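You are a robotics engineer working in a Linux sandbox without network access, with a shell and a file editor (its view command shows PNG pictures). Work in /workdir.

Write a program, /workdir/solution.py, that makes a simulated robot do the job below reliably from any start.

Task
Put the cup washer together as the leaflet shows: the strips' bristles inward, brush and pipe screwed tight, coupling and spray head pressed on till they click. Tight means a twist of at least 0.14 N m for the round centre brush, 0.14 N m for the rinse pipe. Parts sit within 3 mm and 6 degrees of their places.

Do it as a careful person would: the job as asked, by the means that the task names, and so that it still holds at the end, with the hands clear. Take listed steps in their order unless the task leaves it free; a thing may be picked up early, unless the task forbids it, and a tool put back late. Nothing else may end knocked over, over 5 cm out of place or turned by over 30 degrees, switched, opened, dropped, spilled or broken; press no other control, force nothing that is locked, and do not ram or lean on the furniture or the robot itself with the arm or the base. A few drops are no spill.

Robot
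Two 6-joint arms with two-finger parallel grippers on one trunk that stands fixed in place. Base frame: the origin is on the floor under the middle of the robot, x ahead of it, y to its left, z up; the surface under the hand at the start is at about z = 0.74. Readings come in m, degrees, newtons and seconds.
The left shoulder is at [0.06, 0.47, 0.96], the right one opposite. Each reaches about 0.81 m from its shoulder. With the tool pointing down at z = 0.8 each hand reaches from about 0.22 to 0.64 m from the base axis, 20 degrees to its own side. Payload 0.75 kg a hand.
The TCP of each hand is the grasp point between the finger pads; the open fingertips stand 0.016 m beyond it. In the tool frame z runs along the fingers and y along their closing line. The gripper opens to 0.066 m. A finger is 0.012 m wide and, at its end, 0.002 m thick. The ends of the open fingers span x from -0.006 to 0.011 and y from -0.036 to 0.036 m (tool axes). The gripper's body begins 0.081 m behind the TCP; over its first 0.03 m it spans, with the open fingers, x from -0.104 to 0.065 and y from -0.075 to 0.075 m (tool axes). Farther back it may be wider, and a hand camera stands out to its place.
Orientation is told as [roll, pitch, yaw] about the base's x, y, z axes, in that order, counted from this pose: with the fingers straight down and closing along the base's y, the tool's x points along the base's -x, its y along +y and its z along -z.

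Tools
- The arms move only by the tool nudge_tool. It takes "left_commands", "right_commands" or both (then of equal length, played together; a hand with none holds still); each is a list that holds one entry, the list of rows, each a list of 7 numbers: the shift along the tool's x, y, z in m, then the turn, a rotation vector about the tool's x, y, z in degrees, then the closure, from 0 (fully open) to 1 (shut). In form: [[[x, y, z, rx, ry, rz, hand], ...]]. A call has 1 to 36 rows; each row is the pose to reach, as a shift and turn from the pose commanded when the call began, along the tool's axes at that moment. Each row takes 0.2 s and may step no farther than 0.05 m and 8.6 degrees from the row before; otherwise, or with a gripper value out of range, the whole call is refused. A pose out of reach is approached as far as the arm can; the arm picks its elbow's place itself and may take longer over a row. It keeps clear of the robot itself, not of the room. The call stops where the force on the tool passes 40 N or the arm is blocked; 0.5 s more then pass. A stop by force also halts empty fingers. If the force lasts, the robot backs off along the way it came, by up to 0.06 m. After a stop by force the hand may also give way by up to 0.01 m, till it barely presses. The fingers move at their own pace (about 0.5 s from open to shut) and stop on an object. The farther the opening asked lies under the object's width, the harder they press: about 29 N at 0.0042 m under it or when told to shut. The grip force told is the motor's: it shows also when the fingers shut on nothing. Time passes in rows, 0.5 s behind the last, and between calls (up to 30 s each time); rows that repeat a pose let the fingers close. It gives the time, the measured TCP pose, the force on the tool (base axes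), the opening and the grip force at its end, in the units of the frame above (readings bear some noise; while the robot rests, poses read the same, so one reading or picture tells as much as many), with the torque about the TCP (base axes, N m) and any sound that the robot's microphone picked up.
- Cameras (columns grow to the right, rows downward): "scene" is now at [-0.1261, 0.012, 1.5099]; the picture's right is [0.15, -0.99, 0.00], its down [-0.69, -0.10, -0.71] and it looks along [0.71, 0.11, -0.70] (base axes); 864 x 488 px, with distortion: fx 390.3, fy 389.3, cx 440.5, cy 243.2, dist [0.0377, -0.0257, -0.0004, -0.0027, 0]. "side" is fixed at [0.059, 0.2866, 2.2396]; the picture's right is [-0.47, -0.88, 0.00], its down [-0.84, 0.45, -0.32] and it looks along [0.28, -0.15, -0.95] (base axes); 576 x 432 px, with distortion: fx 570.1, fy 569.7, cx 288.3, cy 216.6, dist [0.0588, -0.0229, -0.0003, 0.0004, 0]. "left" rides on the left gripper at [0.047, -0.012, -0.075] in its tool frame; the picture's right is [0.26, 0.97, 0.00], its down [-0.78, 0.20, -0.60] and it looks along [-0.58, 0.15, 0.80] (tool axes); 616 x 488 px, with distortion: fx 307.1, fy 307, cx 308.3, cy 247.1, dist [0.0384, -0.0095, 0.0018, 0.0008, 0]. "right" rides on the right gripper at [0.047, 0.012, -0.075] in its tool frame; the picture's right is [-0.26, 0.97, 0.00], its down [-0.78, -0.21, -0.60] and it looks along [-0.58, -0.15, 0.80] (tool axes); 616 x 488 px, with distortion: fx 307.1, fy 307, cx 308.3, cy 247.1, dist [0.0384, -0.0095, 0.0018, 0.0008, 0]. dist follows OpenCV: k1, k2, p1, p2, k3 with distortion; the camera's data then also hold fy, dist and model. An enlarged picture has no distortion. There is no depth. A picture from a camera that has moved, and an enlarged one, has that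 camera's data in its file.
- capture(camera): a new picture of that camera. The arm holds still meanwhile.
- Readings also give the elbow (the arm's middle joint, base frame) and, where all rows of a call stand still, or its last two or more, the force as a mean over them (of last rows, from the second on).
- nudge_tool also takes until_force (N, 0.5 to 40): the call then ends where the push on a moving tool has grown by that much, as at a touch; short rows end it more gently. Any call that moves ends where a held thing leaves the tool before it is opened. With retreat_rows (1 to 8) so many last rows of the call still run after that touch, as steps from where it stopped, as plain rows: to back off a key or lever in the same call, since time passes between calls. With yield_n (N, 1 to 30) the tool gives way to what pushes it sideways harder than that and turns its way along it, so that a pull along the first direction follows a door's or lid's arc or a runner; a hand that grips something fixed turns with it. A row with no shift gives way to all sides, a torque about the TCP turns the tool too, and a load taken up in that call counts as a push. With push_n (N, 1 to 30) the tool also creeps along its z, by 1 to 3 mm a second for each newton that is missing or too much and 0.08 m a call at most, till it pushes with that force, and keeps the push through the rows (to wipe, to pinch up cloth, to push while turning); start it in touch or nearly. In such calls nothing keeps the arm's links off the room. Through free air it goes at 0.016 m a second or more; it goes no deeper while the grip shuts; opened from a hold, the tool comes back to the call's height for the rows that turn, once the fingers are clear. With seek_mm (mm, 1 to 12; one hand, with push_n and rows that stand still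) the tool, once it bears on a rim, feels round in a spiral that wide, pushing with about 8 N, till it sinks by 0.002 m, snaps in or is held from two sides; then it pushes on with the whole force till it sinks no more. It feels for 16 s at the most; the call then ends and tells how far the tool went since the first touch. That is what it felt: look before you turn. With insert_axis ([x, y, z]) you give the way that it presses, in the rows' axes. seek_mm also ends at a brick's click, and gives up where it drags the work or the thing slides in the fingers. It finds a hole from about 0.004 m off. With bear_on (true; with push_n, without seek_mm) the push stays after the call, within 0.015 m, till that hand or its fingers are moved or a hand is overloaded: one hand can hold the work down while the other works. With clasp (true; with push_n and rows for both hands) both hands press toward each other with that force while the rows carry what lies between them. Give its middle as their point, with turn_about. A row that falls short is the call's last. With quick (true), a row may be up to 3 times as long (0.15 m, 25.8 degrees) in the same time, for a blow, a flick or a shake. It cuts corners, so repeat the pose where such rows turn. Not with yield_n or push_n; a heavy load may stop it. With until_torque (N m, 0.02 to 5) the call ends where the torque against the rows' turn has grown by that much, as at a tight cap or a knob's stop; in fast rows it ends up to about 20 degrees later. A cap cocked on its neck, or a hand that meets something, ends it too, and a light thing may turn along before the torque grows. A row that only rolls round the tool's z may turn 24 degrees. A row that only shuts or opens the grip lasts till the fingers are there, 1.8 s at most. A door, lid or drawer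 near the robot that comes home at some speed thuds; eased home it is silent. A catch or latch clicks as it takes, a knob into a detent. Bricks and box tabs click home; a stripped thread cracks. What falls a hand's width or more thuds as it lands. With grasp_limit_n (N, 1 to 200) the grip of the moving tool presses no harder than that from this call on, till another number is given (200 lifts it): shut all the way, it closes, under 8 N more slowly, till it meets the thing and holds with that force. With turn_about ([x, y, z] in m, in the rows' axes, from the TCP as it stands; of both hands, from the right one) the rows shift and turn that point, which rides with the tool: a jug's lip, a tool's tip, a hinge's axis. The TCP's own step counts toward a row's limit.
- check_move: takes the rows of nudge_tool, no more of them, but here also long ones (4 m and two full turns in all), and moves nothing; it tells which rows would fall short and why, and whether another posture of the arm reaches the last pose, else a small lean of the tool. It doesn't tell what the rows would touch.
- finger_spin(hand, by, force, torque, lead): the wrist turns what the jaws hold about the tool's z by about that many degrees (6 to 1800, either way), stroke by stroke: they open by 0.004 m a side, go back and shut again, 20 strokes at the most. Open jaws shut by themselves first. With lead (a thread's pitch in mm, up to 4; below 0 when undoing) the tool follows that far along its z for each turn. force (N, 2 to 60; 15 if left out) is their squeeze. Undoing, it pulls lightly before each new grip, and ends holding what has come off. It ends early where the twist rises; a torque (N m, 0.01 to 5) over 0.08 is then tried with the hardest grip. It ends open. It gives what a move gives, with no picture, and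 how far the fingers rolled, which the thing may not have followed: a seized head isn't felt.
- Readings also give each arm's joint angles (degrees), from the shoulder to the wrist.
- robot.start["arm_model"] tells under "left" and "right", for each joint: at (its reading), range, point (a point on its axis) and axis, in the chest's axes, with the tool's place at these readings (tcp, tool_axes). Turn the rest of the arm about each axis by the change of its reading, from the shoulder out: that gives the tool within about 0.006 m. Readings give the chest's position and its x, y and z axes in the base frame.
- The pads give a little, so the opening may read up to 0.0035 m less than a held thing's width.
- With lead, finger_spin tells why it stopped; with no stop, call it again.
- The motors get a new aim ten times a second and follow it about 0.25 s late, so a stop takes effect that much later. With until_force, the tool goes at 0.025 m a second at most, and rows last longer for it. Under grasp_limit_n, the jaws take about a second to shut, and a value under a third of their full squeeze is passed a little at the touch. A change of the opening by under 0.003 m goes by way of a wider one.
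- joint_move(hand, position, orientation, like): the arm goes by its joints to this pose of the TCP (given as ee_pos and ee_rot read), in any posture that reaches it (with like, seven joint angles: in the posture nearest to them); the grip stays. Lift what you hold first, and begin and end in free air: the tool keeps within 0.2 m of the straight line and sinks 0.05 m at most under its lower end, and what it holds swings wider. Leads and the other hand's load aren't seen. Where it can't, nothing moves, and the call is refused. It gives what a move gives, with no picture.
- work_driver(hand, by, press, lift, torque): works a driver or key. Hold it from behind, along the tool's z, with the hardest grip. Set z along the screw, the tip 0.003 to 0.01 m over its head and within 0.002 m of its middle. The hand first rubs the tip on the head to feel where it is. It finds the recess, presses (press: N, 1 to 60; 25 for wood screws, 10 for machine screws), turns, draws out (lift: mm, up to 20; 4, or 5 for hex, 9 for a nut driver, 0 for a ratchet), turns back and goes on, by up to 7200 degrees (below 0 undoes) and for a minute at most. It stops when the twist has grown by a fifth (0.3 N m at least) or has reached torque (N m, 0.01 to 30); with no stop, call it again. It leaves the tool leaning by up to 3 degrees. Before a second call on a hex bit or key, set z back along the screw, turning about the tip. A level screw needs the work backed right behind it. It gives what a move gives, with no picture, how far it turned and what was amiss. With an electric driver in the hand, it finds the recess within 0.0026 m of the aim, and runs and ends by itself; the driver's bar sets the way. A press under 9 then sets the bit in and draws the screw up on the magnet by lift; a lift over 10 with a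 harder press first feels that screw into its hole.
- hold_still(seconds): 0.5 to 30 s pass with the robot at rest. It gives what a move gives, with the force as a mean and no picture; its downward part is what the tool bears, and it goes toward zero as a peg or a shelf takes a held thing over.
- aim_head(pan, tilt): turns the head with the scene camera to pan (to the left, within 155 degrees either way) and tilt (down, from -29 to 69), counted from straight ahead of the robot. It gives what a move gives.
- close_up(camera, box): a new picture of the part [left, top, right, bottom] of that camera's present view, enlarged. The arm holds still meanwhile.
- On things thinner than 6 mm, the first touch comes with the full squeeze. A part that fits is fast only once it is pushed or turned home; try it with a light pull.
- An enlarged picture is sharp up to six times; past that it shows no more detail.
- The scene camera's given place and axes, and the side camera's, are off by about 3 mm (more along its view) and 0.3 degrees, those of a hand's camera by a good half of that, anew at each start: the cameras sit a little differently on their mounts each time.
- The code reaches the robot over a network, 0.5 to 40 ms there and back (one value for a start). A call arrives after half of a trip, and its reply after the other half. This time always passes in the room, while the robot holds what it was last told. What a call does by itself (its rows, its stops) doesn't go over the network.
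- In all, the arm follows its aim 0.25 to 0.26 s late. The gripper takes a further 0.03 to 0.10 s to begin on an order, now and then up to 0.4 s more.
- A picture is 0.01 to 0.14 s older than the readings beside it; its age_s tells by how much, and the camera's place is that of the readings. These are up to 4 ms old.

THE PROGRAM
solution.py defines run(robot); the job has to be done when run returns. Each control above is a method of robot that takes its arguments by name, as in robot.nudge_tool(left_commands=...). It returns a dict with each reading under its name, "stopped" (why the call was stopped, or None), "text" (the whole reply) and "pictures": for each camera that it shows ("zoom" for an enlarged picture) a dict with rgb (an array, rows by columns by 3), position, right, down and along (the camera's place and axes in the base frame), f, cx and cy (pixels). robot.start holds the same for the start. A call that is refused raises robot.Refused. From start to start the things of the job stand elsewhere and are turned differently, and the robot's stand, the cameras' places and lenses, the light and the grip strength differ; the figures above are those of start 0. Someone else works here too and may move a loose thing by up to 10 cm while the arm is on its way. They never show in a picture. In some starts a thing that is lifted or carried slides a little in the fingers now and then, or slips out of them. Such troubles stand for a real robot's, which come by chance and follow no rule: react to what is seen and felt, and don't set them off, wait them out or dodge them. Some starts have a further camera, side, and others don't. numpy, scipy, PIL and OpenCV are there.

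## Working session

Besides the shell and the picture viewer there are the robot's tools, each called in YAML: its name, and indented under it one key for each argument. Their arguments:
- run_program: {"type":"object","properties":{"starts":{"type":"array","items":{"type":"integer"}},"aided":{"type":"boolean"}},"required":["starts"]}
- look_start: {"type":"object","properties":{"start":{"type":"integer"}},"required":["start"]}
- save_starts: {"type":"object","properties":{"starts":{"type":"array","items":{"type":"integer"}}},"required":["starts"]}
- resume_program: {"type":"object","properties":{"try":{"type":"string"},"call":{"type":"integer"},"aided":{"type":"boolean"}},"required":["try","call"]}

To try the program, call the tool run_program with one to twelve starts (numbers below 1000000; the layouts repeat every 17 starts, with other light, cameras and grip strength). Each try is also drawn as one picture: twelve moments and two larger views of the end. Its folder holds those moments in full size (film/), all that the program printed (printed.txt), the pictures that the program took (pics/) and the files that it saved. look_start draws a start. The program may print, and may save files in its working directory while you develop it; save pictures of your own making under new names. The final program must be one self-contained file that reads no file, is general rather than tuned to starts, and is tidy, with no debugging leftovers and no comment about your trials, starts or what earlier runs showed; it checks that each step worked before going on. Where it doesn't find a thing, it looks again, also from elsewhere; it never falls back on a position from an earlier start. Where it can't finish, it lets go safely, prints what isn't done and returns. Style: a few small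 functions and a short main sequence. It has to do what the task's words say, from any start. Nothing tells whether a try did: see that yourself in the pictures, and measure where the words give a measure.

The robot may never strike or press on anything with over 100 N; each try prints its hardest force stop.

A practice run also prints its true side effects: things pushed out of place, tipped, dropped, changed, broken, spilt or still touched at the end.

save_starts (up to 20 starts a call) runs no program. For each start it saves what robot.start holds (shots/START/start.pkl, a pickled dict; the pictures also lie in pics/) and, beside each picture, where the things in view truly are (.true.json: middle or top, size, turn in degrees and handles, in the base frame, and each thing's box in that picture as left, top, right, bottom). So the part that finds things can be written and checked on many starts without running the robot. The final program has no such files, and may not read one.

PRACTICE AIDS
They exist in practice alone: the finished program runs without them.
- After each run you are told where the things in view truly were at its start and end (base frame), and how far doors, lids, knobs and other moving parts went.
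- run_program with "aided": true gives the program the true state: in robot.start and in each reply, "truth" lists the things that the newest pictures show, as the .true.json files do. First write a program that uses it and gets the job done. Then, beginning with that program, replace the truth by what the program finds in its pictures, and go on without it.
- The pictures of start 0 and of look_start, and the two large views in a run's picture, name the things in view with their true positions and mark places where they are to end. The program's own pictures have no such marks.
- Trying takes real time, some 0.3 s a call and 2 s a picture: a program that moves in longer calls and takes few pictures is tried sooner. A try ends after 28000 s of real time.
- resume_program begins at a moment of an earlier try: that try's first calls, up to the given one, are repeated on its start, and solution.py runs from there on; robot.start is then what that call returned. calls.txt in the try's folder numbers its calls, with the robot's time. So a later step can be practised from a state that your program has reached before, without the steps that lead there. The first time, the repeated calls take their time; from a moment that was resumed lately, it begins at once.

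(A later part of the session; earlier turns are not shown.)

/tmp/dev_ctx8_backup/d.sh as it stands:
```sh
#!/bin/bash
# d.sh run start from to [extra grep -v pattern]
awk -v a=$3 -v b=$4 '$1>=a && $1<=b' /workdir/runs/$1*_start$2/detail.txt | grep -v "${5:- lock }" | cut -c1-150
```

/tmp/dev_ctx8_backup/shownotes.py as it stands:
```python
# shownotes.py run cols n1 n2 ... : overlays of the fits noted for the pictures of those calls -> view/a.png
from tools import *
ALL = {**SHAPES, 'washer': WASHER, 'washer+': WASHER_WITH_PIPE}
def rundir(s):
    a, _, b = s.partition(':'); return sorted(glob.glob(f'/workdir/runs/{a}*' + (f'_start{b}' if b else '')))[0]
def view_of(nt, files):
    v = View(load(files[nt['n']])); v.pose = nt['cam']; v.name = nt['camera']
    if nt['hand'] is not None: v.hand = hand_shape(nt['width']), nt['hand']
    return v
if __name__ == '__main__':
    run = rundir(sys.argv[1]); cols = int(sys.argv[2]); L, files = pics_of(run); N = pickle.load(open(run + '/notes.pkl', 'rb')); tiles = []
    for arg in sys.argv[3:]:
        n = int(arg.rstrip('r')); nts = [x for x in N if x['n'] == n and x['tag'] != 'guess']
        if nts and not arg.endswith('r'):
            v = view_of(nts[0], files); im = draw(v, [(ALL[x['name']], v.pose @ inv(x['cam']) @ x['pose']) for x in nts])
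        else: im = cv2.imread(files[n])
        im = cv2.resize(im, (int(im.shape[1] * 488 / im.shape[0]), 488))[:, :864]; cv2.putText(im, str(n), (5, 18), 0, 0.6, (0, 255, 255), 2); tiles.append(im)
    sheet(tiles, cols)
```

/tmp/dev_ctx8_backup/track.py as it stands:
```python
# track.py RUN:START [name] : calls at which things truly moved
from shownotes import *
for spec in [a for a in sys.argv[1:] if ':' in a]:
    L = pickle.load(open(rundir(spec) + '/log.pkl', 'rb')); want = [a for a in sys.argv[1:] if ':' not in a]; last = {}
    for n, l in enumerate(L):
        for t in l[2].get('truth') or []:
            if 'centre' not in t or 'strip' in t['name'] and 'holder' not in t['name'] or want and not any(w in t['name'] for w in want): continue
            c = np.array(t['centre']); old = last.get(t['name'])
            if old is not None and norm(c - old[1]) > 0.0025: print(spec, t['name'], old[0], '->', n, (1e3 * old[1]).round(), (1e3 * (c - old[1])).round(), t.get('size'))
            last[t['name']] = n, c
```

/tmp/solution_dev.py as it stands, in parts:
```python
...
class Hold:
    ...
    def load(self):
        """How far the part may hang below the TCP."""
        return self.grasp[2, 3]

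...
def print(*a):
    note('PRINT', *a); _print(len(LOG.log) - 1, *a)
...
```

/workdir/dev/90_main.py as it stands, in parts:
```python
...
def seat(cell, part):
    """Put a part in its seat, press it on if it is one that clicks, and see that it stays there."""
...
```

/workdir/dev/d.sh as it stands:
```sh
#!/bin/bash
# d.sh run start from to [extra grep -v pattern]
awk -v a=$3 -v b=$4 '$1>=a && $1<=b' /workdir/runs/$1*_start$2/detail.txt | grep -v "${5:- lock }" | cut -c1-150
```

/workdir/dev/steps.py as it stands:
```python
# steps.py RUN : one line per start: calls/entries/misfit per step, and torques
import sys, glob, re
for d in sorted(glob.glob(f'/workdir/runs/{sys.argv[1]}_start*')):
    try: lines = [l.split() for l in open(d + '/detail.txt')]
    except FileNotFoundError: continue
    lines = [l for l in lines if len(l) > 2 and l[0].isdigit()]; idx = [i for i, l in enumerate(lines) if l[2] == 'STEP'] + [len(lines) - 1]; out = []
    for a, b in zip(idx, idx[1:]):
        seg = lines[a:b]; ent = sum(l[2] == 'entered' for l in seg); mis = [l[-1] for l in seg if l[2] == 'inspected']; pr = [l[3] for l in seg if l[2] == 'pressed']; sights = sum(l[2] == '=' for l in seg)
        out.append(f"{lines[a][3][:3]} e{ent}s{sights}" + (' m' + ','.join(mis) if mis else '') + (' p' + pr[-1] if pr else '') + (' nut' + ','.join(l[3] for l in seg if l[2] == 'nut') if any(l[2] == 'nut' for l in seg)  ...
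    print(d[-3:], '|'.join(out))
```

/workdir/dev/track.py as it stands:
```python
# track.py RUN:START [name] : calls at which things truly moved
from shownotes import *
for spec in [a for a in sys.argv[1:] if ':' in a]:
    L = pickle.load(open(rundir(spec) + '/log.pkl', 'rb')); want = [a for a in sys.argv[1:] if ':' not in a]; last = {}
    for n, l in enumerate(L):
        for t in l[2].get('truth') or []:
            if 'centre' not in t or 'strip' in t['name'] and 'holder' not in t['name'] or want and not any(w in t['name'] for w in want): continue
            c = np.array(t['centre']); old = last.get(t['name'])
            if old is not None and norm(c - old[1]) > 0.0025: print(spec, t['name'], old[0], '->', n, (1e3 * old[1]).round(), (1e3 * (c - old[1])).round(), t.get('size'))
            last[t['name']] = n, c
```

run_program:
  starts: [171,173,174,175,179,189,194,197,199,200,202,203]
  aided: true

```text
start 171: the program ran to its end; ended at 1342 s after 765 calls; force stops 0; side effects: none; picture: runs/026_start171/film.png
truly, at the start (base frame, m): blue cup washer middle [0.44, -0.056, 0.817], turned -84.0 degrees; brush strip middle [0.614, 0.339, 0.826], turned -80.0 degrees; brush strip middle [0.624, 0.288, 0.826], turned -80.0 degrees; brush strip middle [0.633, 0.237, 0.826], turned -80.0 degrees; brush strip middle [0.643, 0.186, 0.826], turned -80.0 degrees; grey pot ring middle [0.474, 0.212, 0.757], turned 122.0 degrees; drain sieve middle [0.309, -0.129, 0.754], turned -173.0 degrees; orange tablet cage middle [0.324, 0.194, 0.759], turned 43.0 degrees; white valve sleeve middle [0.282, -0.215, 0.753], turned -107.0 degrees; green cup rest middle [0.333, -0.328, 0.749], turned 82.0 degrees; round centre brush middle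 [0.513, -0.31, 0.831], turned 105.0 degrees; brass hose coupling middle [0.301, 0.049, 0.768], turned 174.0 degrees; rinse pipe middle [0.536, -0.397, 0.818], turned 105.0 degrees; yellow spray head middle [0.575, -0.174, 0.751], turned -175.0 degrees; white bearing ring middle [0.59, 0.695, 0.767], turned 90.0 degrees; steel collar middle [0.59, 0.64, 0.761], turned 90.0 degrees
truly, at the end (base frame, m): blue cup washer middle [0.395, 0.026, 0.817], turned -86.0 degrees; brush strip middle [0.356, 0.122, 0.844], turned 49.0 degrees; brush strip middle [0.424, 0.061, 0.844], turned -131.0 degrees; brush strip middle [0.36, 0.058, 0.844], turned 139.0 degrees; brush strip middle [0.42, 0.125, 0.844], turned -41.0 degrees; grey pot ring middle [0.391, 0.091, 0.901], turned 40.0 degrees; drain sieve middle [0.35, -0.095, 0.788], turned 11.0 degrees; orange tablet cage middle [0.343, -0.004, 0.793], turned 107.0 degrees; white valve sleeve middle [0.399, -0.048, 0.821], turned 106.0 degrees; green cup rest middle [0.4, -0.048, 0.843], turned 4.0 degrees; round centre brush middle [0.39, 0.092, 0.856], turned -117.0 degrees; brass hose coupling middle [0.456, -0.091, 0.808], turned 176.0 degrees; rinse pipe middle [0.399, -0.048, 0.849], turned 88.0 degrees; yellow spray head middle [0.399, -0.048, 0.908], turned -155.0 degrees; mustard dip middle [0.365, -0.54, 0.751], turned -93.0 degrees; herb dip middle [0.365, -0.635, 0.751], turned -89.0 degrees
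765 The cup washer is put together.

start 173: the program ran to its end; ended at 1250 s after 705 calls; force stops 0; side effects: none; picture: runs/026_start173/film.png
truly, at the start (base frame, m): blue cup washer middle [0.523, -0.005, 0.817], turned -88.0 degrees; brush strip middle [0.609, 0.393, 0.826], turned -113.0 degrees; brush strip middle [0.588, 0.345, 0.826], turned -113.0 degrees; brush strip middle [0.568, 0.297, 0.826], turned -113.0 degrees; brush strip middle [0.547, 0.249, 0.826], turned -113.0 degrees; grey pot ring middle [0.381, 0.302, 0.757], turned 6.0 degrees; drain sieve middle [0.375, 0.004, 0.754], turned -60.0 degrees; orange tablet cage middle [0.357, -0.159, 0.759], turned 8.0 degrees; white valve sleeve middle [0.318, 0.167, 0.753], turned 150.0 degrees; green cup rest middle [0.276, -0.328, 0.749], turned -23.0 degrees; round centre brush middle [0.451, -0.273, 0.831], turned 86.0 degrees; brass hose coupling middle [0.344, 0.11, 0.768], turned 57.0 degrees; rinse pipe middle [0.444, -0.363, 0.818], turned 86.0 degrees; yellow spray head middle [0.278, -0.124, 0.751], turned 94.0 degrees; steel collar middle [0.59, 0.69, 0.761], turned 90.0 degrees; white bearing ring middle [0.59, 0.745, 0.767], turned 90.0 degrees
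truly, at the end (base frame, m): blue cup washer middle [0.392, 0.04, 0.817], turned -118.0 degrees; brush strip middle [0.467, 0.111, 0.844], turned -73.0 degrees; brush strip middle [0.379, 0.085, 0.844], turned 107.0 degrees; brush strip middle [0.436, 0.054, 0.844], turned -163.0 degrees; brush strip middle [0.409, 0.141, 0.844], turned 17.0 degrees; grey pot ring middle [0.423, 0.099, 0.901], turned -129.0 degrees; drain sieve middle [0.291, -0.04, 0.788], turned -118.0 degrees; orange tablet cage middle [0.333, 0.042, 0.793], turned -8.0 degrees; white valve sleeve middle [0.357, -0.025, 0.821], turned 137.0 degrees; green cup rest middle [0.358, -0.026, 0.843], turned 62.0 degrees; round centre brush middle [0.423, 0.098, 0.856], turned -139.0 degrees; brass hose coupling middle [0.384, -0.092, 0.808], turned -30.0 degrees; rinse pipe middle [0.357, -0.026, 0.849], turned 56.0 degrees; yellow spray head middle [0.357, -0.026, 0.908], turned -173.0 degrees; herb dip middle [0.365, -0.585, 0.751], turned -89.0 degrees; mustard dip middle [0.365, -0.49, 0.751], turned -93.0 degrees
705 The cup washer is put together.

start 174: the program ran to its end; ended at 1199 s after 661 calls; force stops 0; side effects: none; picture: runs/026_start174/film.png
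truly, at the start (base frame, m): blue cup washer middle [0.49, 0.01, 0.817], turned -90.0 degrees; brush strip middle [0.515, 0.366, 0.826], turned -88.0 degrees; brush strip middle [0.517, 0.315, 0.826], turned -88.0 degrees; brush strip middle [0.519, 0.263, 0.826], turned -88.0 degrees; brush strip middle [0.521, 0.211, 0.826], turned -88.0 degrees; grey pot ring middle [0.354, 0.298, 0.757], turned 2.0 degrees; drain sieve middle [0.591, -0.188, 0.754], turned -2.0 degrees; orange tablet cage middle [0.369, -0.352, 0.759], turned 65.0 degrees; white valve sleeve middle [0.609, -0.028, 0.753], turned -135.0 degrees; green cup rest middle [0.416, -0.236, 0.749], turned -90.0 degrees; round centre brush middle [0.556, -0.279, 0.831], turned 99.0 degrees; brass hose coupling middle [0.342, -0.019, 0.768], turned -109.0 degrees; rinse pipe middle [0.57, -0.368, 0.818], turned 99.0 degrees; yellow spray head middle [0.672, -0.288, 0.751], turned 22.0 degrees; peg holder middle [0.562, -0.32, 0.755], turned -81.0 degrees; salt stick middle [0.515, -0.465, 0.751], turned 178.0 degrees
truly, at the end (base frame, m): blue cup washer middle [0.395, 0.023, 0.817], turned -105.0 degrees; brush strip middle [0.372, 0.064, 0.844], turned 120.0 degrees; brush strip middle [0.452, 0.109, 0.844], turned -60.0 degrees; brush strip middle [0.434, 0.047, 0.844], turned -150.0 degrees; brush strip middle [0.39, 0.126, 0.844], turned 30.0 degrees; grey pot ring middle [0.411, 0.087, 0.901], turned 75.0 degrees; drain sieve middle [0.314, -0.078, 0.788], turned 75.0 degrees; orange tablet cage middle [0.336, 0.012, 0.793], turned -55.0 degrees; white valve sleeve middle [0.376, -0.048, 0.821], turned -180.0 degrees; green cup rest middle [0.375, -0.048, 0.843], turned -106.0 degrees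; round centre brush middle [0.412, 0.086, 0.856], turned -142.0 degrees; brass hose coupling middle [0.415, -0.107, 0.808], turned -154.0 degrees; rinse pipe middle [0.375, -0.049, 0.849], turned 83.0 degrees; yellow spray head middle [0.375, -0.049, 0.908], turned 66.0 degrees; herb dip middle [0.365, -0.585, 0.751], turned -89.0 degrees; mustard dip middle [0.365, -0.49, 0.751], turned -93.0 degrees
661 The cup washer is put together.

start 175: the program ran to its end; ended at 1462 s after 837 calls; force stops 0; side effects: none; picture: runs/026_start175/film.png
truly, at the start (base frame, m): blue cup washer middle [0.499, 0.039, 0.817], turned -86.0 degrees; brush strip middle [0.618, 0.436, 0.826], turned -99.0 degrees; brush strip middle [0.61, 0.385, 0.826], turned -99.0 degrees; brush strip middle [0.602, 0.333, 0.826], turned -99.0 degrees; brush strip middle [0.594, 0.282, 0.826], turned -99.0 degrees; grey pot ring middle [0.433, 0.404, 0.757], turned -67.0 degrees; drain sieve middle [0.336, -0.028, 0.754], turned 131.0 degrees; orange tablet cage middle [0.701, 0.16, 0.759], turned -83.0 degrees; white valve sleeve middle [0.643, -0.101, 0.753], turned -48.0 degrees; green cup rest middle [0.408, -0.211, 0.749], turned 160.0 degrees; round centre brush middle [0.663, -0.222, 0.831], turned 71.0 degrees; brass hose coupling middle [0.359, 0.028, 0.768], turned 47.0 degrees; rinse pipe middle [0.633, -0.307, 0.818], turned 71.0 degrees; yellow spray head middle [0.374, 0.094, 0.751], turned -157.0 degrees
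truly, at the end (base frame, m): blue cup washer middle [0.423, 0.033, 0.817], turned -98.0 degrees; brush strip middle [0.396, 0.07, 0.844], turned 127.0 degrees; brush strip middle [0.405, 0.134, 0.844], turned 37.0 degrees; brush strip middle [0.469, 0.125, 0.844], turned -52.0 degrees; brush strip middle [0.459, 0.061, 0.844], turned -143.0 degrees; grey pot ring middle [0.432, 0.099, 0.901], turned -32.0 degrees; drain sieve middle [0.354, -0.076, 0.788], turned -9.0 degrees; orange tablet cage middle [0.366, 0.015, 0.793], turned -77.0 degrees; white valve sleeve middle [0.412, -0.04, 0.821], turned -71.0 degrees; green cup rest middle [0.412, -0.041, 0.843], turned 172.0 degrees; round centre brush middle [0.432, 0.098, 0.856], turned 107.0 degrees; brass hose coupling middle [0.458, -0.094, 0.808], turned 97.0 degrees; rinse pipe middle [0.412, -0.04, 0.849], turned 108.0 degrees; yellow spray head middle [0.412, -0.04, 0.908], turned -97.0 degrees; herb dip middle [0.415, -0.535, 0.751], turned -89.0 degrees; mustard dip middle [0.415, -0.44, 0.751], turned -93.0 degrees
203 Trouble: stopped in row 12 (right hand): the held thing left the tool; the commanded pose is now the measured one
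837 The cup washer is put together.

start 179: the program ran to its end; ended at 1260 s after 697 calls; force stops 0; side effects: none; picture: runs/026_start179/film.png
truly, at the start (base frame, m): blue cup washer middle [0.448, 0.07, 0.817], turned -86.0 degrees; brush strip middle [0.458, 0.432, 0.826], turned -92.0 degrees; brush strip middle [0.455, 0.38, 0.826], turned -92.0 degrees; brush strip middle [0.453, 0.328, 0.826], turned -92.0 degrees; brush strip middle [0.451, 0.276, 0.826], turned -92.0 degrees; grey pot ring middle [0.326, 0.32, 0.757], turned 79.0 degrees; drain sieve middle [0.292, 0.022, 0.754], turned 173.0 degrees; orange tablet cage middle [0.605, 0.063, 0.759], turned 145.0 degrees; white valve sleeve middle [0.384, -0.314, 0.753], turned -55.0 degrees; green cup rest middle [0.345, -0.174, 0.749], turned -28.0 degrees; round centre brush middle [0.479, -0.209, 0.831], turned 90.0 degrees; brass hose coupling middle [0.294, 0.177, 0.768], turned -14.0 degrees; rinse pipe middle [0.479, -0.299, 0.818], turned 90.0 degrees; yellow spray head middle [0.323, -0.288, 0.751], turned -87.0 degrees; peg holder middle [0.479, -0.251, 0.755], turned -90.0 degrees; brush strip holder middle [0.46, 0.354, 0.757], turned -92.0 degrees
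truly, at the end (base frame, m): blue cup washer middle [0.393, 0.05, 0.817], turned -90.0 degrees; brush strip middle [0.361, 0.084, 0.844], turned 135.0 degrees; brush strip middle [0.36, 0.148, 0.844], turned 45.0 degrees; brush strip middle [0.424, 0.149, 0.844], turned -45.0 degrees; brush strip middle [0.424, 0.084, 0.844], turned -135.0 degrees; grey pot ring middle [0.392, 0.116, 0.901], turned 33.0 degrees; drain sieve middle [0.342, -0.068, 0.788], turned 95.0 degrees; orange tablet cage middle [0.339, 0.023, 0.793], turned -142.0 degrees; white valve sleeve middle [0.393, -0.023, 0.821], turned 124.0 degrees; green cup rest middle [0.393, -0.024, 0.843], turned 91.0 degrees; round centre brush middle [0.392, 0.116, 0.856], turned -150.0 degrees; brass hose coupling middle [0.448, -0.07, 0.808], turned 0.0 degrees; rinse pipe middle [0.393, -0.024, 0.849], turned 30.0 degrees; yellow spray head middle [0.393, -0.024, 0.908], turned 152.0 degrees; herb dip middle [0.315, -0.535, 0.751], turned -89.0 degrees; mustard dip middle [0.315, -0.44, 0.751], turned -93.0 degrees
697 The cup washer is put together.

start 189: the program ran to its end; ended at 1563 s after 835 calls; force stops 0; side effects: none; picture: runs/026_start189/film.png
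truly, at the start (base frame, m): blue cup washer middle [0.527, 0.018, 0.817], turned 88.0 degrees; brush strip middle [0.475, 0.398, 0.826], turned -93.0 degrees; brush strip middle [0.473, 0.346, 0.826], turned -93.0 degrees; brush strip middle [0.47, 0.294, 0.826], turned -93.0 degrees; brush strip middle [0.468, 0.242, 0.826], turned -93.0 degrees; grey pot ring middle [0.345, 0.284, 0.757], turned -1.0 degrees; drain sieve middle [0.377, -0.178, 0.754], turned 44.0 degrees; orange tablet cage middle [0.283, 0.064, 0.759], turned 110.0 degrees; white valve sleeve middle [0.607, -0.405, 0.753], turned -6.0 degrees; green cup rest middle [0.393, -0.286, 0.749], turned -112.0 degrees; round centre brush middle [0.627, -0.23, 0.831], turned 110.0 degrees; brass hose coupling middle [0.395, 0.161, 0.768], turned -101.0 degrees; rinse pipe middle [0.658, -0.314, 0.818], turned 110.0 degrees; yellow spray head middle [0.402, -0.036, 0.751], turned 142.0 degrees; mustard dip middle [0.365, -0.49, 0.751], turned -93.0 degrees; salt stick middle [0.515, -0.465, 0.751], turned 178.0 degrees
truly, at the end (base frame, m): blue cup washer middle [0.387, -0.044, 0.817], turned 110.0 degrees; brush strip middle [0.368, -0.086, 0.844], turned 65.0 degrees; brush strip middle [0.39, -0.147, 0.844], turned 155.0 degrees; brush strip middle [0.428, -0.064, 0.844], turned -25.0 degrees; brush strip middle [0.451, -0.125, 0.844], turned -115.0 degrees; grey pot ring middle [0.409, -0.105, 0.901], turned -175.0 degrees; drain sieve middle [0.395, 0.084, 0.788], turned -17.0 degrees; orange tablet cage middle [0.427, -0.001, 0.793], turned -130.0 degrees; white valve sleeve middle [0.361, 0.026, 0.821], turned -88.0 degrees; green cup rest middle [0.36, 0.025, 0.843], turned 20.0 degrees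; round centre brush middle [0.409, -0.106, 0.856], turned 116.0 degrees; brass hose coupling middle [0.294, 0.05, 0.808], turned 132.0 degrees; rinse pipe middle [0.361, 0.025, 0.849], turned 147.0 degrees; yellow spray head middle [0.361, 0.025, 0.908], turned -36.0 degrees; herb dip middle [0.365, -0.585, 0.751], turned -89.0 degrees; mustard dip middle [0.365, -0.49, 0.751], turned -93.0 degrees
835 The cup washer is put together.

start 194: the program ran to its end; ended at 1454 s after 814 calls; force stops 0; side effects: none; picture: runs/026_start194/film.png
truly, at the start (base frame, m): blue cup washer middle [0.493, -0.006, 0.817], turned 166.0 degrees; brush strip middle [0.578, 0.375, 0.826], turned -71.0 degrees; brush strip middle [0.595, 0.326, 0.826], turned -71.0 degrees; brush strip middle [0.612, 0.277, 0.826], turned -71.0 degrees; brush strip middle [0.629, 0.227, 0.826], turned -71.0 degrees; grey pot ring middle [0.436, 0.272, 0.757], turned 59.0 degrees; drain sieve middle [0.283, 0.059, 0.754], turned -152.0 degrees; orange tablet cage middle [0.539, -0.165, 0.759], turned -38.0 degrees; white valve sleeve middle [0.443, -0.179, 0.753], turned 177.0 degrees; green cup rest middle [0.361, -0.31, 0.749], turned -169.0 degrees; round centre brush middle [0.654, -0.205, 0.831], turned 73.0 degrees; brass hose coupling middle [0.274, -0.205, 0.768], turned -9.0 degrees; rinse pipe middle [0.627, -0.291, 0.818], turned 73.0 degrees; yellow spray head middle [0.515, -0.289, 0.751], turned -97.0 degrees; steel collar middle [0.59, 0.69, 0.761], turned 90.0 degrees; white bearing ring middle [0.59, 0.745, 0.767], turned 90.0 degrees
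truly, at the end (base frame, m): blue cup washer middle [0.418, 0.102, 0.817], turned -167.0 degrees; brush strip middle [0.458, 0.079, 0.844], turned 148.0 degrees; brush strip middle [0.506, 0.156, 0.844], turned -32.0 degrees; brush strip middle [0.521, 0.094, 0.844], turned -122.0 degrees; brush strip middle [0.443, 0.141, 0.844], turned 58.0 degrees; grey pot ring middle [0.481, 0.118, 0.901], turned -134.0 degrees; drain sieve middle [0.292, 0.127, 0.788], turned 58.0 degrees; orange tablet cage middle [0.381, 0.15, 0.793], turned -71.0 degrees; white valve sleeve middle [0.345, 0.085, 0.821], turned 85.0 degrees; green cup rest middle [0.346, 0.085, 0.843], turned 103.0 degrees; round centre brush middle [0.482, 0.117, 0.856], turned -171.0 degrees; brass hose coupling middle [0.313, 0.023, 0.808], turned 94.0 degrees; rinse pipe middle [0.346, 0.086, 0.849], turned 110.0 degrees; yellow spray head middle [0.346, 0.086, 0.908], turned 170.0 degrees; herb dip middle [0.365, -0.585, 0.751], turned -89.0 degrees; mustard dip middle [0.365, -0.49, 0.751], turned -93.0 degrees
462 Trouble: the strip faces the other way
475 Trouble: the strip faces the other way
814 The cup washer is put together.

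start 197: the program ran to its end; ended at 2301 s after 1041 calls; force stops 0; side effects: cw rose is still touched; picture: runs/026_start197/film.png
truly, at the start (base frame, m): blue cup washer middle [0.635, 0.096, 0.817], turned 177.0 degrees; brush strip middle [0.591, 0.42, 0.826], turned -89.0 degrees; brush strip middle [0.592, 0.368, 0.826], turned -89.0 degrees; brush strip middle [0.592, 0.316, 0.826], turned -89.0 degrees; brush strip middle [0.593, 0.264, 0.826], turned -89.0 degrees; grey pot ring middle [0.437, 0.338, 0.757], turned -156.0 degrees; drain sieve middle [0.405, -0.205, 0.754], turned 98.0 degrees; orange tablet cage middle [0.512, -0.113, 0.759], turned 18.0 degrees; white valve sleeve middle [0.744, -0.246, 0.753], turned 137.0 degrees; green cup rest middle [0.416, -0.297, 0.749], turned 15.0 degrees; round centre brush middle [0.656, -0.112, 0.831], turned 52.0 degrees; brass hose coupling middle [0.426, 0.141, 0.768], turned -129.0 degrees; rinse pipe middle [0.6, -0.182, 0.818], turned 52.0 degrees; yellow spray head middle [0.557, -0.289, 0.751], turned 34.0 degrees; mustard dip middle [0.465, -0.44, 0.751], turned -93.0 degrees; peg holder middle [0.63, -0.145, 0.755], turned -128.0 degrees
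truly, at the end (base frame, m): blue cup washer middle [0.423, 0.025, 0.817], turned -90.0 degrees; brush strip middle [0.391, 0.059, 0.844], turned 135.0 degrees; brush strip middle [0.391, 0.123, 0.844], turned 45.0 degrees; brush strip middle [0.456, 0.123, 0.844], turned -45.0 degrees; brush strip middle [0.455, 0.058, 0.844], turned -135.0 degrees; grey pot ring middle [0.424, 0.09, 0.901], turned -79.0 degrees; drain sieve middle [0.372, -0.093, 0.788], turned -5.0 degrees; orange tablet cage middle [0.37, -0.001, 0.793], turned -157.0 degrees; white valve sleeve middle [0.423, -0.049, 0.821], turned 148.0 degrees; green cup rest middle [0.423, -0.049, 0.843], turned 180.0 degrees; round centre brush middle [0.423, 0.091, 0.856], turned -59.0 degrees; brass hose coupling middle [0.477, -0.095, 0.808], turned -13.0 degrees; rinse pipe middle [0.423, -0.049, 0.849], turned 46.0 degrees; yellow spray head middle [0.557, -0.29, 0.752], turned 34.0 degrees; salt stick middle [0.615, -0.415, 0.751], turned 178.0 degrees; peg holder middle [0.631, -0.144, 0.755], turned -128.0 degrees
73 Trouble: the sieve is not where it was seen
148 Trouble: stopped in row 11 (left hand): the held thing left the tool; the commanded pose is now the measured one
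179 Trouble: the coupling is not where it was seen
210 Trouble: the coupling is not where it was seen
244 Trouble: the coupling is not where it was seen
275 Trouble: the coupling is not where it was seen
306 Trouble: the coupling is not where it was seen
ion.py", line 1319, in pick
    arm.line(raised(arm.side, arm.pose, draw), 0.008)
    ~~~~~~~~^^^^^^^^^^^^^^^^^^^^^^^^^^^^^^^^^^^^^^^^^
  File "solution.py", line 557, in line
    self.follow(self.track(goal, step), push)
    ~~~~~~~~~~~^^^^^^^^^^^^^^^^^^^^^^^^^^^^^^
  File "solution.py", line 546, in follow
    self.send(aims + [aims[-1]] * 2 + [rest])
    ~~~~~~~~~^^^^^^^^^^^^^^^^^^^^^^^^^^^^^^^^
  File "solution.py", line 525, in send
    self.update(self.robot.nudge_tool(**{self.side + "_commands": commands}, **options))
                ~~~~~~~~~~~~~~~~~~~~~^^^^^^^^^^^^^^^^^^^^^^^^^^^^^^^^^^^^^^^^^^^^^^^^^^
  File "solution.py", line 2010, in call
    if self.t > globals().get('LIMIT', 2300): raise SystemError('time limit of the practice log')
                                              ^^^^^^^^^^^^^^^^^^^^^^^^^^^^^^^^^^^^^^^^^^^^^^^^^^^
SystemError: time limit of the practice log

start 199: the program ran to its end; ended at 1664 s after 899 calls; force stops 0; side effects: none; picture: runs/026_start199/film.png
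truly, at the start (base frame, m): blue cup washer middle [0.526, 0.017, 0.817], turned 165.0 degrees; brush strip middle [0.627, 0.399, 0.826], turned -102.0 degrees; brush strip middle [0.616, 0.348, 0.826], turned -102.0 degrees; brush strip middle [0.606, 0.297, 0.826], turned -102.0 degrees; brush strip middle [0.596, 0.246, 0.826], turned -102.0 degrees; grey pot ring middle [0.368, 0.324, 0.757], turned 172.0 degrees; drain sieve middle [0.295, -0.294, 0.754], turned -24.0 degrees; orange tablet cage middle [0.431, -0.129, 0.759], turned -168.0 degrees; white valve sleeve middle [0.33, 0.078, 0.753], turned 85.0 degrees; green cup rest middle [0.384, -0.38, 0.749], turned -5.0 degrees; round centre brush middle [0.61, -0.271, 0.831], turned 56.0 degrees; brass hose coupling middle [0.467, 0.173, 0.768], turned 143.0 degrees; rinse pipe middle [0.559, -0.345, 0.818], turned 56.0 degrees; yellow spray head middle [0.535, -0.145, 0.751], turned -15.0 degrees; steel collar middle [0.59, 0.69, 0.761], turned 90.0 degrees; white bearing ring middle [0.59, 0.745, 0.767], turned 90.0 degrees
truly, at the end (base frame, m): blue cup washer middle [0.408, 0.025, 0.817], turned 130.0 degrees; brush strip middle [0.453, 0.02, 0.844], turned -5.0 degrees; brush strip middle [0.495, -0.029, 0.844], turned -95.0 degrees; brush strip middle [0.446, -0.07, 0.844], turned 175.0 degrees; brush strip middle [0.405, -0.021, 0.844], turned 85.0 degrees; grey pot ring middle [0.45, -0.025, 0.901], turned -78.0 degrees; drain sieve middle [0.372, 0.149, 0.788], turned -148.0 degrees; orange tablet cage middle [0.432, 0.08, 0.793], turned -170.0 degrees; white valve sleeve middle [0.36, 0.081, 0.821], turned 110.0 degrees; green cup rest middle [0.36, 0.082, 0.843], turned -140.0 degrees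; round centre brush middle [0.45, -0.025, 0.856], turned -3.0 degrees; brass hose coupling middle [0.289, 0.082, 0.808], turned 80.0 degrees; rinse pipe middle [0.36, 0.082, 0.849], turned 97.0 degrees; yellow spray head middle [0.36, 0.082, 0.908], turned -20.0 degrees; herb dip middle [0.365, -0.585, 0.751], turned -89.0 degrees; mustard dip middle [0.365, -0.49, 0.751], turned -93.0 degrees
16 Trouble: the cage is not where it was seen
899 The cup washer is put together.

start 200: the program ran to its end; ended at 1628 s after 902 calls; force stops 0; side effects: none; picture: runs/026_start200/film.png
truly, at the start (base frame, m): blue cup washer middle [0.528, 0.033, 0.817], turned 40.0 degrees; brush strip middle [0.549, 0.388, 0.826], turned -114.0 degrees; brush strip middle [0.528, 0.341, 0.826], turned -114.0 degrees; brush strip middle [0.506, 0.293, 0.826], turned -114.0 degrees; brush strip middle [0.485, 0.246, 0.826], turned -114.0 degrees; grey pot ring middle [0.356, 0.36, 0.757], turned 95.0 degrees; drain sieve middle [0.29, -0.309, 0.754], turned -2.0 degrees; orange tablet cage middle [0.328, -0.109, 0.759], turned 66.0 degrees; white valve sleeve middle [0.644, -0.434, 0.753], turned 85.0 degrees; green cup rest middle [0.496, -0.243, 0.749], turned 55.0 degrees; round centre brush middle [0.638, -0.248, 0.831], turned 95.0 degrees; brass hose coupling middle [0.38, -0.218, 0.768], turned 32.0 degrees; rinse pipe middle [0.645, -0.338, 0.818], turned 95.0 degrees; yellow spray head middle [0.279, -0.216, 0.751], turned -10.0 degrees; steel collar middle [0.59, 0.69, 0.761], turned 90.0 degrees; white bearing ring middle [0.59, 0.745, 0.767], turned 90.0 degrees
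truly, at the end (base frame, m): blue cup washer middle [0.387, -0.035, 0.817], turned 113.0 degrees; brush strip middle [0.455, -0.111, 0.844], turned -112.0 degrees; brush strip middle [0.396, -0.137, 0.844], turned 158.0 degrees; brush strip middle [0.371, -0.078, 0.844], turned 68.0 degrees; brush strip middle [0.429, -0.053, 0.844], turned -22.0 degrees; grey pot ring middle [0.413, -0.094, 0.901], turned 174.0 degrees; drain sieve middle [0.388, 0.094, 0.788], turned -172.0 degrees; orange tablet cage middle [0.425, 0.011, 0.793], turned 11.0 degrees; white valve sleeve middle [0.357, 0.033, 0.821], turned 39.0 degrees; green cup rest middle [0.358, 0.033, 0.843], turned 113.0 degrees; round centre brush middle [0.413, -0.095, 0.856], turned -169.0 degrees; brass hose coupling middle [0.289, 0.054, 0.808], turned -170.0 degrees; rinse pipe middle [0.357, 0.033, 0.849], turned 114.0 degrees; yellow spray head middle [0.357, 0.033, 0.908], turned 131.0 degrees; herb dip middle [0.365, -0.585, 0.751], turned -89.0 degrees; mustard dip middle [0.365, -0.49, 0.751], turned -93.0 degrees
902 The cup washer is put together.

start 202: the program ran to its end; ended at 1442 s after 791 calls; force stops 0; side effects: none; picture: runs/026_start202/film.png
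truly, at the start (base frame, m): blue cup washer middle [0.491, 0.068, 0.817], turned -3.0 degrees; brush strip middle [0.661, 0.379, 0.826], turned -96.0 degrees; brush strip middle [0.656, 0.327, 0.826], turned -96.0 degrees; brush strip middle [0.651, 0.275, 0.826], turned -96.0 degrees; brush strip middle [0.645, 0.224, 0.826], turned -96.0 degrees; grey pot ring middle [0.435, 0.294, 0.757], turned 6.0 degrees; drain sieve middle [0.384, -0.103, 0.754], turned -49.0 degrees; orange tablet cage middle [0.433, -0.059, 0.759], turned 89.0 degrees; white valve sleeve middle [0.463, -0.268, 0.753], turned -143.0 degrees; green cup rest middle [0.323, -0.354, 0.749], turned -54.0 degrees; round centre brush middle [0.612, -0.149, 0.831], turned 69.0 degrees; brass hose coupling middle [0.297, 0.135, 0.768], turned -157.0 degrees; rinse pipe middle [0.579, -0.233, 0.818], turned 69.0 degrees; yellow spray head middle [0.405, -0.25, 0.751], turned -139.0 degrees; peg holder middle [0.597, -0.189, 0.755], turned -111.0 degrees; mustard dip middle [0.365, -0.49, 0.751], turned -93.0 degrees
truly, at the end (base frame, m): blue cup washer middle [0.39, -0.003, 0.817], turned -66.0 degrees; brush strip middle [0.321, 0.073, 0.844], turned 69.0 degrees; brush strip middle [0.406, 0.041, 0.844], turned -111.0 degrees; brush strip middle [0.38, 0.1, 0.844], turned -21.0 degrees; brush strip middle [0.346, 0.015, 0.844], turned 159.0 degrees; grey pot ring middle [0.363, 0.057, 0.901], turned 104.0 degrees; drain sieve middle [0.39, -0.132, 0.788], turned -13.0 degrees; orange tablet cage middle [0.351, -0.048, 0.793], turned 8.0 degrees; white valve sleeve middle [0.419, -0.071, 0.821], turned 179.0 degrees; green cup rest middle [0.419, -0.071, 0.843], turned 114.0 degrees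; round centre brush middle [0.363, 0.057, 0.856], turned 78.0 degrees; brass hose coupling middle [0.488, -0.091, 0.808], turned 77.0 degrees; rinse pipe middle [0.42, -0.071, 0.849], turned 79.0 degrees; yellow spray head middle [0.42, -0.071, 0.908], turned 48.0 degrees; herb dip middle [0.365, -0.585, 0.751], turned -89.0 degrees; mustard dip middle [0.365, -0.49, 0.751], turned -93.0 degrees
791 The cup washer is put together.

start 203: the program ran to its end; ended at 1313 s after 730 calls; force stops 0; side effects: none; picture: runs/026_start203/film.png
truly, at the start (base frame, m): blue cup washer middle [0.448, 0.106, 0.817], turned -89.0 degrees; brush strip middle [0.55, 0.462, 0.826], turned -80.0 degrees; brush strip middle [0.559, 0.411, 0.826], turned -80.0 degrees; brush strip middle [0.568, 0.36, 0.826], turned -80.0 degrees; brush strip middle [0.578, 0.309, 0.826], turned -80.0 degrees; grey pot ring middle [0.386, 0.408, 0.757], turned 96.0 degrees; drain sieve middle [0.288, -0.032, 0.754], turned 85.0 degrees; orange tablet cage middle [0.586, 0.197, 0.759], turned -29.0 degrees; white valve sleeve middle [0.578, -0.085, 0.753], turned -158.0 degrees; green cup rest middle [0.301, -0.155, 0.749], turned -16.0 degrees; round centre brush middle [0.432, -0.128, 0.831], turned 107.0 degrees; brass hose coupling middle [0.32, 0.185, 0.768], turned 17.0 degrees; rinse pipe middle [0.459, -0.214, 0.818], turned 107.0 degrees; yellow spray head middle [0.301, -0.275, 0.751], turned 171.0 degrees; peg holder middle [0.445, -0.168, 0.755], turned -73.0 degrees; brush strip holder middle [0.57, 0.387, 0.757], turned -80.0 degrees
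truly, at the end (base frame, m): blue cup washer middle [0.334, 0.07, 0.817], turned -90.0 degrees; brush strip middle [0.302, 0.104, 0.844], turned 135.0 degrees; brush strip middle [0.302, 0.169, 0.844], turned 45.0 degrees; brush strip middle [0.367, 0.168, 0.844], turned -45.0 degrees; brush strip middle [0.366, 0.104, 0.844], turned -135.0 degrees; grey pot ring middle [0.346, 0.158, 0.903], turned -10.0 degrees; drain sieve middle [0.282, -0.048, 0.788], turned 90.0 degrees; orange tablet cage middle [0.28, 0.044, 0.793], turned 135.0 degrees; white valve sleeve middle [0.578, -0.085, 0.753], turned -158.0 degrees; green cup rest middle [0.301, -0.155, 0.749], turned -16.0 degrees; round centre brush middle [0.334, 0.136, 0.856], turned -162.0 degrees; brass hose coupling middle [0.388, -0.05, 0.808], turned 17.0 degrees; rinse pipe middle [0.459, -0.214, 0.818], turned 107.0 degrees; yellow spray head middle [0.301, -0.275, 0.751], turned 171.0 degrees; herb dip middle [0.315, -0.485, 0.751], turned -89.0 degrees; brown pizza box right front ear middle [0.282, -0.641, 0.741], turned to -0.0 degrees (shut 90.0, open 0.0)
truly, parts that move: brown pizza box right front ear turns from 90 (shut) to 0 (open) degrees: -0 at the start, -0 to -0 on the way, -0 at the end
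251 Trouble: the fingers do not get round the boss
606 Trouble: the ring does not sit in its place
652 Trouble: no hand can bring the ring to its seat
679 Trouble: no hand can bring the ring to its seat
688 Trouble: no hand can bring the ring to its seat
697 Trouble: no hand can bring the ring to its seat
706 Trouble: no hand can bring the ring to its seat
715 Trouble: no hand can bring the ring to its seat
724 Trouble: no hand can bring the ring to its seat
730 Not done: ring, pipe, sleeve, rest, head
```

```bash
cd /workdir && export OMP_NUM_THREADS=1 OPENBLAS_NUM_THREADS=1
dev/d.sh 026 203 545 690 " lock \| guess " | head -70; python3 dev/track.py 026:203 "grey pot ring" | cut -c1-110 | tail -22
```

```text
549 t970 entered [-0.2 1 -6.9 0.2 0.1 0.2]
550 t970 held l strip 0.85 [-0.4 -0.9 -0 -0.4 0.2 0.6]
551 t970 refine r strip 0.72 [0.8 0.7 0.5 0.2 -0.2 -0] 
552 t970 refine s strip 0.89 [-0.1 -0.2 -0.3 0 -0.1 -0.2] 
552 t970 = [0.5 0.7 111] lean [0 0] yaw 1
553 t972 slid 111 8 0 9.4
554 t974 slid 102 18.8 0 18.3
555 t976 slid 83.4 25 0 25.4
556 t978 slid 58 25 0 25.5
557 t980 slid 32.5 25 0 24.5
558 t982 slid 7.9 7.9 0 6
559 t983 slid 1.9 1.9 0 0.7
560 t984 slid 1.2 1.2 3 1.1
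564 t988 refine l strip 0.62 [-3.2 0.3 0.4 -0.2 1.5 0.3] 
565 t988 refine r strip 0.80 [0.2 0.3 -0.4 0.2 -0.1 0.3] 
566 t988 refine s strip 0.89 [0 0.1 -0.1 0 -0.1 -0.1] 
566 t988 inspected [-1.5 2.6 -0.1] lean [0.9 -1] yaw 0 0.27
569 t1002 STEP ring
569 t1002 hold ring left 0 0.021
571 t1010 spot l ring 0.91 [-1.3 -1.3 0.3 0.1 0.1 -0]
574 t1013 spot l ring 0.86 [-0.1 0.3 -0.2 0.1 0 -0]
576 t1016 took left ring 0.0196 0.021
582 t1031 held l ring 0.72 [1.2 1.7 4.3 4 -1.1 -0.6]
583 t1031 refine r ring 0.85 [-0.5 -0.1 5.1 5.1 1.5 -0.6] 
584 t1031 refine s ring 0.76 [-1.1 1.9 -0.3 0.2 0.1 -0.7] 
584 t1031 = [-1.8 -0.7 62.4] lean [9 -0] yaw -2
587 t1035 held l ring 0.79 [-0.1 -0 1.3 0.2 0.1 -0.2]
588 t1035 refine r ring 0.81 [1.3 -2.1 -0.8 -0.4 -0.2 -0.1] 
589 t1035 refine s ring 0.83 [-1 2.2 -0.2 0.3 0.1 -0.2] 
589 t1035 = [0.2 -0.3 32.4] lean [-0 -0.1] yaw -0
595 t1045 entered [-0.4 0.4 -6 -0.1 0 0.2]
596 t1046 slid 2 2 0 3.7
600 t1051 refine l ring 0.86 [0.2 -0.7 5.5 -5.2 -0.6 -0] 
601 t1051 refine r ring 0.69 [0.2 -0.1 -0 -0.2 -0.1 0] 
602 t1051 refine s ring 0.89 [-0.7 0.3 -0.3 0.1 -0.1 0] 
602 t1051 inspected [0.6 -0.3 5.2] lean [-5.3 -0.7] yaw -0 1.73
606 t1063 refine s ring 0.27 [0.6 3.7 4.5 -0.9 5.4 0] 
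606 t1063 inspected [0 0 0] lean [0 0] yaw 0 False
606 t1063 PRINT Trouble: the ring does not sit in its place
633 t1130 STEP ring
633 t1130 plan 1.62 ['socket'] 2 []
644 t1156 took right socket 0.0308 0.031
645 t1157 dragged [3.9 -2.2 0.1 0.1 -0.4 -0.4] [-7.72 -2.08 -4.43e-14] 0.0308
652 t1170 towed [4.1 -1.8 0 0 0 0.1]
652 t1170 plan 1.52 [] 1 []
652 t1170 plan 1.68 [] 1 []
652 t1170 plan 1.84 [] 1 []
652 t1170 plan 2 [] 1 []
652 t1170 plan 2.16 [] 1 []
652 t1170 plan 2.16 [] 1 []
652 t1170 PRINT Trouble: no hand can bring the ring to its seat
679 t1248 STEP ring
679 t1248 plan 2.16 [] 1 []
679 t1248 plan 2.16 [] 1 []
679 t1248 plan 2.16 [] 1 []
679 t1248 plan 2.16 [] 1 []
679 t1248 plan 2.16 [] 1 []
679 t1248 plan 2.16 [] 1 []
679 t1248 PRINT Trouble: no hand can bring the ring to its seat
688 t1262 STEP ring
688 t1262 plan 2.16 [] 1 []
688 t1262 plan 2.16 [] 1 []
688 t1262 plan 2.16 [] 1 []
688 t1262 plan 2.16 [] 1 []
688 t1262 plan 2.16 [] 1 []
688 t1262 plan 2.16 [] 1 []
688 t1262 PRINT Trouble: no hand can bring the ring to its seat
026:203 grey pot ring 576 -> 577 [385. 408. 759.] [ 1.  1. 14.] [0.137, 0.137, 0.034]
026:203 grey pot ring 577 -> 578 [386. 409. 773.] [ -2.   0. 211.] [0.137, 0.137, 0.034]
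026:203 grey pot ring 579 -> 580 [384. 409. 984.] [ -38. -265.  -19.] [0.137, 0.137, 0.034]
026:203 grey pot ring 584 -> 585 [347. 144. 965.] [  0.   1. -33.] [0.137, 0.137, 0.034]
026:203 grey pot ring 585 -> 586 [347. 145. 932.] [ 0. -1.  3.] [0.137, 0.137, 0.034]
026:203 grey pot ring 590 -> 591 [347. 145. 935.] [  0.   0. -19.] [0.137, 0.137, 0.034]
026:203 grey pot ring 592 -> 593 [347. 145. 916.] [ 0.  0. -3.] [0.137, 0.137, 0.034]
026:203 grey pot ring 593 -> 594 [347. 145. 913.] [ 1. -1. -3.] [0.137, 0.137, 0.034]
026:203 grey pot ring 594 -> 595 [348. 144. 910.] [-1.  1. -5.] [0.137, 0.137, 0.034]
026:203 grey pot ring 595 -> 596 [347. 145. 905.] [ 0.  0. -3.] [0.137, 0.137, 0.034]
026:203 grey pot ring 598 -> 599 [347. 145. 901.] [0. 1. 6.] [0.137, 0.137, 0.034]
026:203 grey pot ring 603 -> 604 [347. 146. 907.] [ 0. -2. 19.] [0.137, 0.137, 0.034]
026:203 grey pot ring 604 -> 605 [347. 144. 926.] [ 11.  23. -23.] [0.137, 0.137, 0.034]
026:203 grey pot ring 644 -> 645 [358. 167. 903.] [-12.  -9.   0.] [0.137, 0.137, 0.034]
```

```bash
cd /workdir && export OMP_NUM_THREADS=1 OPENBLAS_NUM_THREADS=1 && cat > /tmp/nut5.py <<'E'
import pickle, glob, sys, numpy as np
for d in sorted(glob.glob(f'runs/{sys.argv[1]}_start*')):
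    L=pickle.load(open(d+'/log.pkl','rb')); lines=[l.split() for l in open(d+'/detail.txt')]
    def ang(n,name):
        t={x['name']:x for x in L[n][2].get('truth') or []}
        return (t[name]['yaw']-t['blue cup washer']['yaw'])%360 if name in t else np.nan
    w=[(int(l[0]),l[-1].strip(']'),l[-4]) for l in lines if len(l)>2 and l[2]=='wound']; tu=[int(l[0]) for l in lines if len(l)>2 and l[2]=='turned']
    D=lambda a,b,name:(ang(a,name)-ang(b,name)+180)%360-180
    out=d[-3:]
    for (n,m,wd),name in zip(w,('round centre brush','rinse pipe')):
        F=max(L[n][2][s+'_grasp_force'] for s in ('left','right'))
        out+=f' | {name[-5:]} F{F} M {m} w{wd} added {D(n-1,n,name)} later {D(n,n+4,name)} end {D(n,len(L)-1,name)}'
    if tu: out+=f' nut {D(tu[0]-1,tu[0],"rinse pipe")}'
    print(out)
E
python3 /tmp/nut5.py 026; grep -h -E "STOPPED|HEARD" runs/026*/detail.txt | cut -d' ' -f3- | cut -c1-70 | sort | uniq -c; python3 dev/steps.py 026
```

```text
171 | brush F22.8 M 0.36 w0.0248 added 15.0 later 0.0 end 0.0 |  pipe F23.3 M 0.06 w0.0119 added 0.0 later 0.0 end 5.0 nut 5.0
173 | brush F27.9 M 0.45 w0.025 added 14.0 later 0.0 end 0.0 |  pipe F27.8 M 0.09 w0.0129 added 0.0 later 0.0 end 12.0 nut 12.0
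174 | brush F25.7 M 0.51 w0.0248 added 10.0 later 0.0 end 0.0 |  pipe F32.7 M 0.13 w0.013 added 2.0 later 0.0 end 8.0 nut 8.0
175 | brush F22.4 M 0.37 w0.0253 added 11.0 later 0.0 end 1.0 |  pipe F22.3 M 0.1 w0.013 added 0.0 later 0.0 end 11.0 nut 11.0
179 | brush F24.1 M 0.27 w0.0249 added 9.0 later 0.0 end 0.0 |  pipe F32.5 M 0.08 w0.0126 added 1.0 later 0.0 end 10.0 nut 10.0
189 | brush F24.0 M 0.24 w0.0246 added 13.0 later 0.0 end -1.0 |  pipe F33.3 M 0.15 w0.0124 added 1.0 later 0.0 end 10.0 nut 10.0
194 | brush F23.3 M 0.25 w0.0242 added 4.0 later 0.0 end 1.0 |  pipe F32.7 M 0.1 w0.0128 added 5.0 later 0.0 end 10.0 nut 10.0
197 | brush F24.0 M 0.25 w0.0249 added 12.0 later 0.0 end 0.0 |  pipe F33.5 M 0.13 w0.0128 added 3.0 later 0.0 end 9.0 nut 9.0
199 | brush F24.3 M 0.39 w0.0252 added 7.0 later 0.0 end 0.0 |  pipe F23.5 M 0.13 w0.0129 added 0.0 later 0.0 end 12.0 nut 12.0
200 | brush F23.6 M 0.4 w0.0249 added 16.0 later 0.0 end -1.0 |  pipe F30.8 M 0.05 w0.0129 added 1.0 later 0.0 end 12.0 nut 12.0
202 | brush F27.5 M 0.43 w0.0254 added 12.0 later 0.0 end 0.0 |  pipe F32.9 M 0.1 w0.0129 added 1.0 later -1.0 end 9.0 nut 10.0
203 | brush F20.9 M 0.19 w0.0252 added 3.0 later 0.0 end 1.0
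     22 HEARD heard: snap
      2 HEARD heard: thud
      1 STOPPED stopped in row 11 (left hand): the held thing left the tool; t
      1 STOPPED stopped in row 12 (right hand): the held thing left the tool; 
      1 STOPPED stopped in row 4 (left hand): the held thing left the tool; th
171 cag e1s2 m0.33|sie e1s2 m0.35|cou e1s2 p8|bru e4s4 m0.23,0.42|str e1s3 m0.29|str e1s3 m0.62|str e1s3 m1.31,0.44|str e1s3 m0.35|rin e1s2 m0.25|pip e1s2 m0.31,0.36 nut20|sle e2s2 m0.29|res e1s2 m0.22|hea e1s2 m0.25,0.32,1.23 p13
173 cag e2s2 m0.22|sie e1s2 m0.29|cou e1s2 p8|bru e1s2 m0.34,0.24|str e1s3 m0.53|str e1s3 m0.3|str e1s3 m0.32|str e1s3 m0.29|rin e1s2 m0.5|pip e1s2 m0.28,0.4 nut30|sle e1s2 m0.22|res e1s2 m0.23|hea e1s2 m0.28,0.3,1.15 p8
174 cag e1s2 m0.19|sie e1s2 m0.28|cou e1s2|bru e1s2 m0.31,0.25|str e1s3 m0.48|str e1s3 m0.23|str e1s4 m0.56|str e1s3 m0.21|rin e1s2 m0.57|pip e1s2 m0.2,0.28 nut30|sle e1s2 m0.12|res e1s2 m0.18|hea e1s2 m0.2,0.33,1.21 p13
175 cag e2s2 m0.4|sie e1s2 m0.53|cou e0s0|cou e1s2 p8|bru e1s2 m0.21,0.31|str e1s3 m0.67|str e1s3 m0.39|str e1s5 m0.41|str e1s3 m0.29|rin e1s2 m0.32|pip e1s2 m0.22,0.35 nut20|sle e1s2 m0.22|res e1s2 m0.31|hea e2s3 m0.26,0.26,1.32 p8
179 cag e1s2 m0.36|sie e1s2 m0.27|cou e1s2 p8|bru e1s2 m0.25,0.35|str e1s3 m0.39|str e1s3 m0.58|str e1s4 m0.16|str e1s3 m0.26|rin e1s2 m0.34|pip e1s2 m0.26,0.32 nut20|sle e1s2 m0.22|res e1s2 m0.19|hea e1s2 m0.27,0.14,1.28 p8
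189 cag e1s2 m0.3|sie e1s2 m0.47|cou e1s2 p8|bru e1s2 m0.21,0.25|str e1s3 m0.3|str e1s3 m0.27|str e1s3 m0.36|str e1s3 m0.3|rin e1s2 m0.5|pip e1s2 m0.26,0.16 nut30|sle e1s2 m0.21|res e1s2 m0.25|hea e1s2 m0.62,0.22,1.3 p13
194 cag e1s2 m0.34|sie e1s2 m0.33|cou e1s2 p8|bru e1s2 m0.31,0.3|str e1s3 m0.37|str e1s3 m1.89,0.7|str e1s3 m0.23|str e0s0|str e0s0|str e1s3 m0.53|rin e1s2 m0.4|pip e1s3 m0.29,0.11 nut30|sle e1s2 m0.18|res e1s2 m0.2|hea e1s2 m0.28,0.32,1.1 p8
197 cag e1s2 m0.38|sie e0s0|sie e1s2 m0.24|cou e0s0|cou e0s0|cou e0s0|cou e0s0|cou e0s0|cou e0s0|cou e1s2 p8|bru e1s2 m0.22,0.2|str e1s3 m0.33|str e1s3 m0.27|str e1s3 m0.57|str e1s3 m0.62|rin e1s4 m0.55|pip e1s2 m0.17,0.48 nut20|sle e1s2 m0.26|res e1s2 m0.28|hea e0s0
199 cag e0s0|cag e1s2 m0.46|sie e1s2 m0.43|cou e1s2 p8|bru e1s2 m0.2,0.28|str e1s3 m0.24|str e1s3 m0.4|str e1s3 m0.49|str e1s3 m0.21|rin e1s2 m0.58|pip e1s2 m0.23,0.24 nut30|sle e1s2 m0.11|res e2s2 m0.18|hea e1s2 m0.53,0.31,1.02 p13
200 cag e1s2 m0.29|sie e1s2 m0.48|cou e1s2 p8|bru e1s2 m0.23,0.23|str e1s3 m0.5|str e4s5 m0.32|str e1s3 m0.3|str e1s3 m0.39|rin e1s3 m0.98|pip e1s2 m0.38,0.2 nut30|sle e1s2 m0.14|res e1s2 m0.25|hea e1s2 m0.51,0.29,1.4 p8
202 cag e1s2 m0.16|sie e1s2 m0.39|cou e1s2 p8|bru e1s2 m0.27,0.32|str e1s4 m0.19|str e1s3 m0.54|str e1s3 m0.3|str e1s3 m0.31|rin e1s2 m0.54|pip e1s2 m0.14,0.54 nut30|sle e1s2 m0.19|res e1s2 m0.25|hea e1s2 m0.28,0.34,1.25 p8
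203 cag e1s3 m0.13|sie e1s2 m0.32|cou e1s2|bru e0s0|bru e1s3 m0.24,0.4|str e1s3 m3.93,0.35|str e1s3 m0.54|str e1s3 m0.21|str e1s3 m0.27|rin e1s2 m1.73,False|rin e0s0|rin e0s0|rin e0s0|rin e0s0|rin e0s0|rin e0s0|rin e0s0
```

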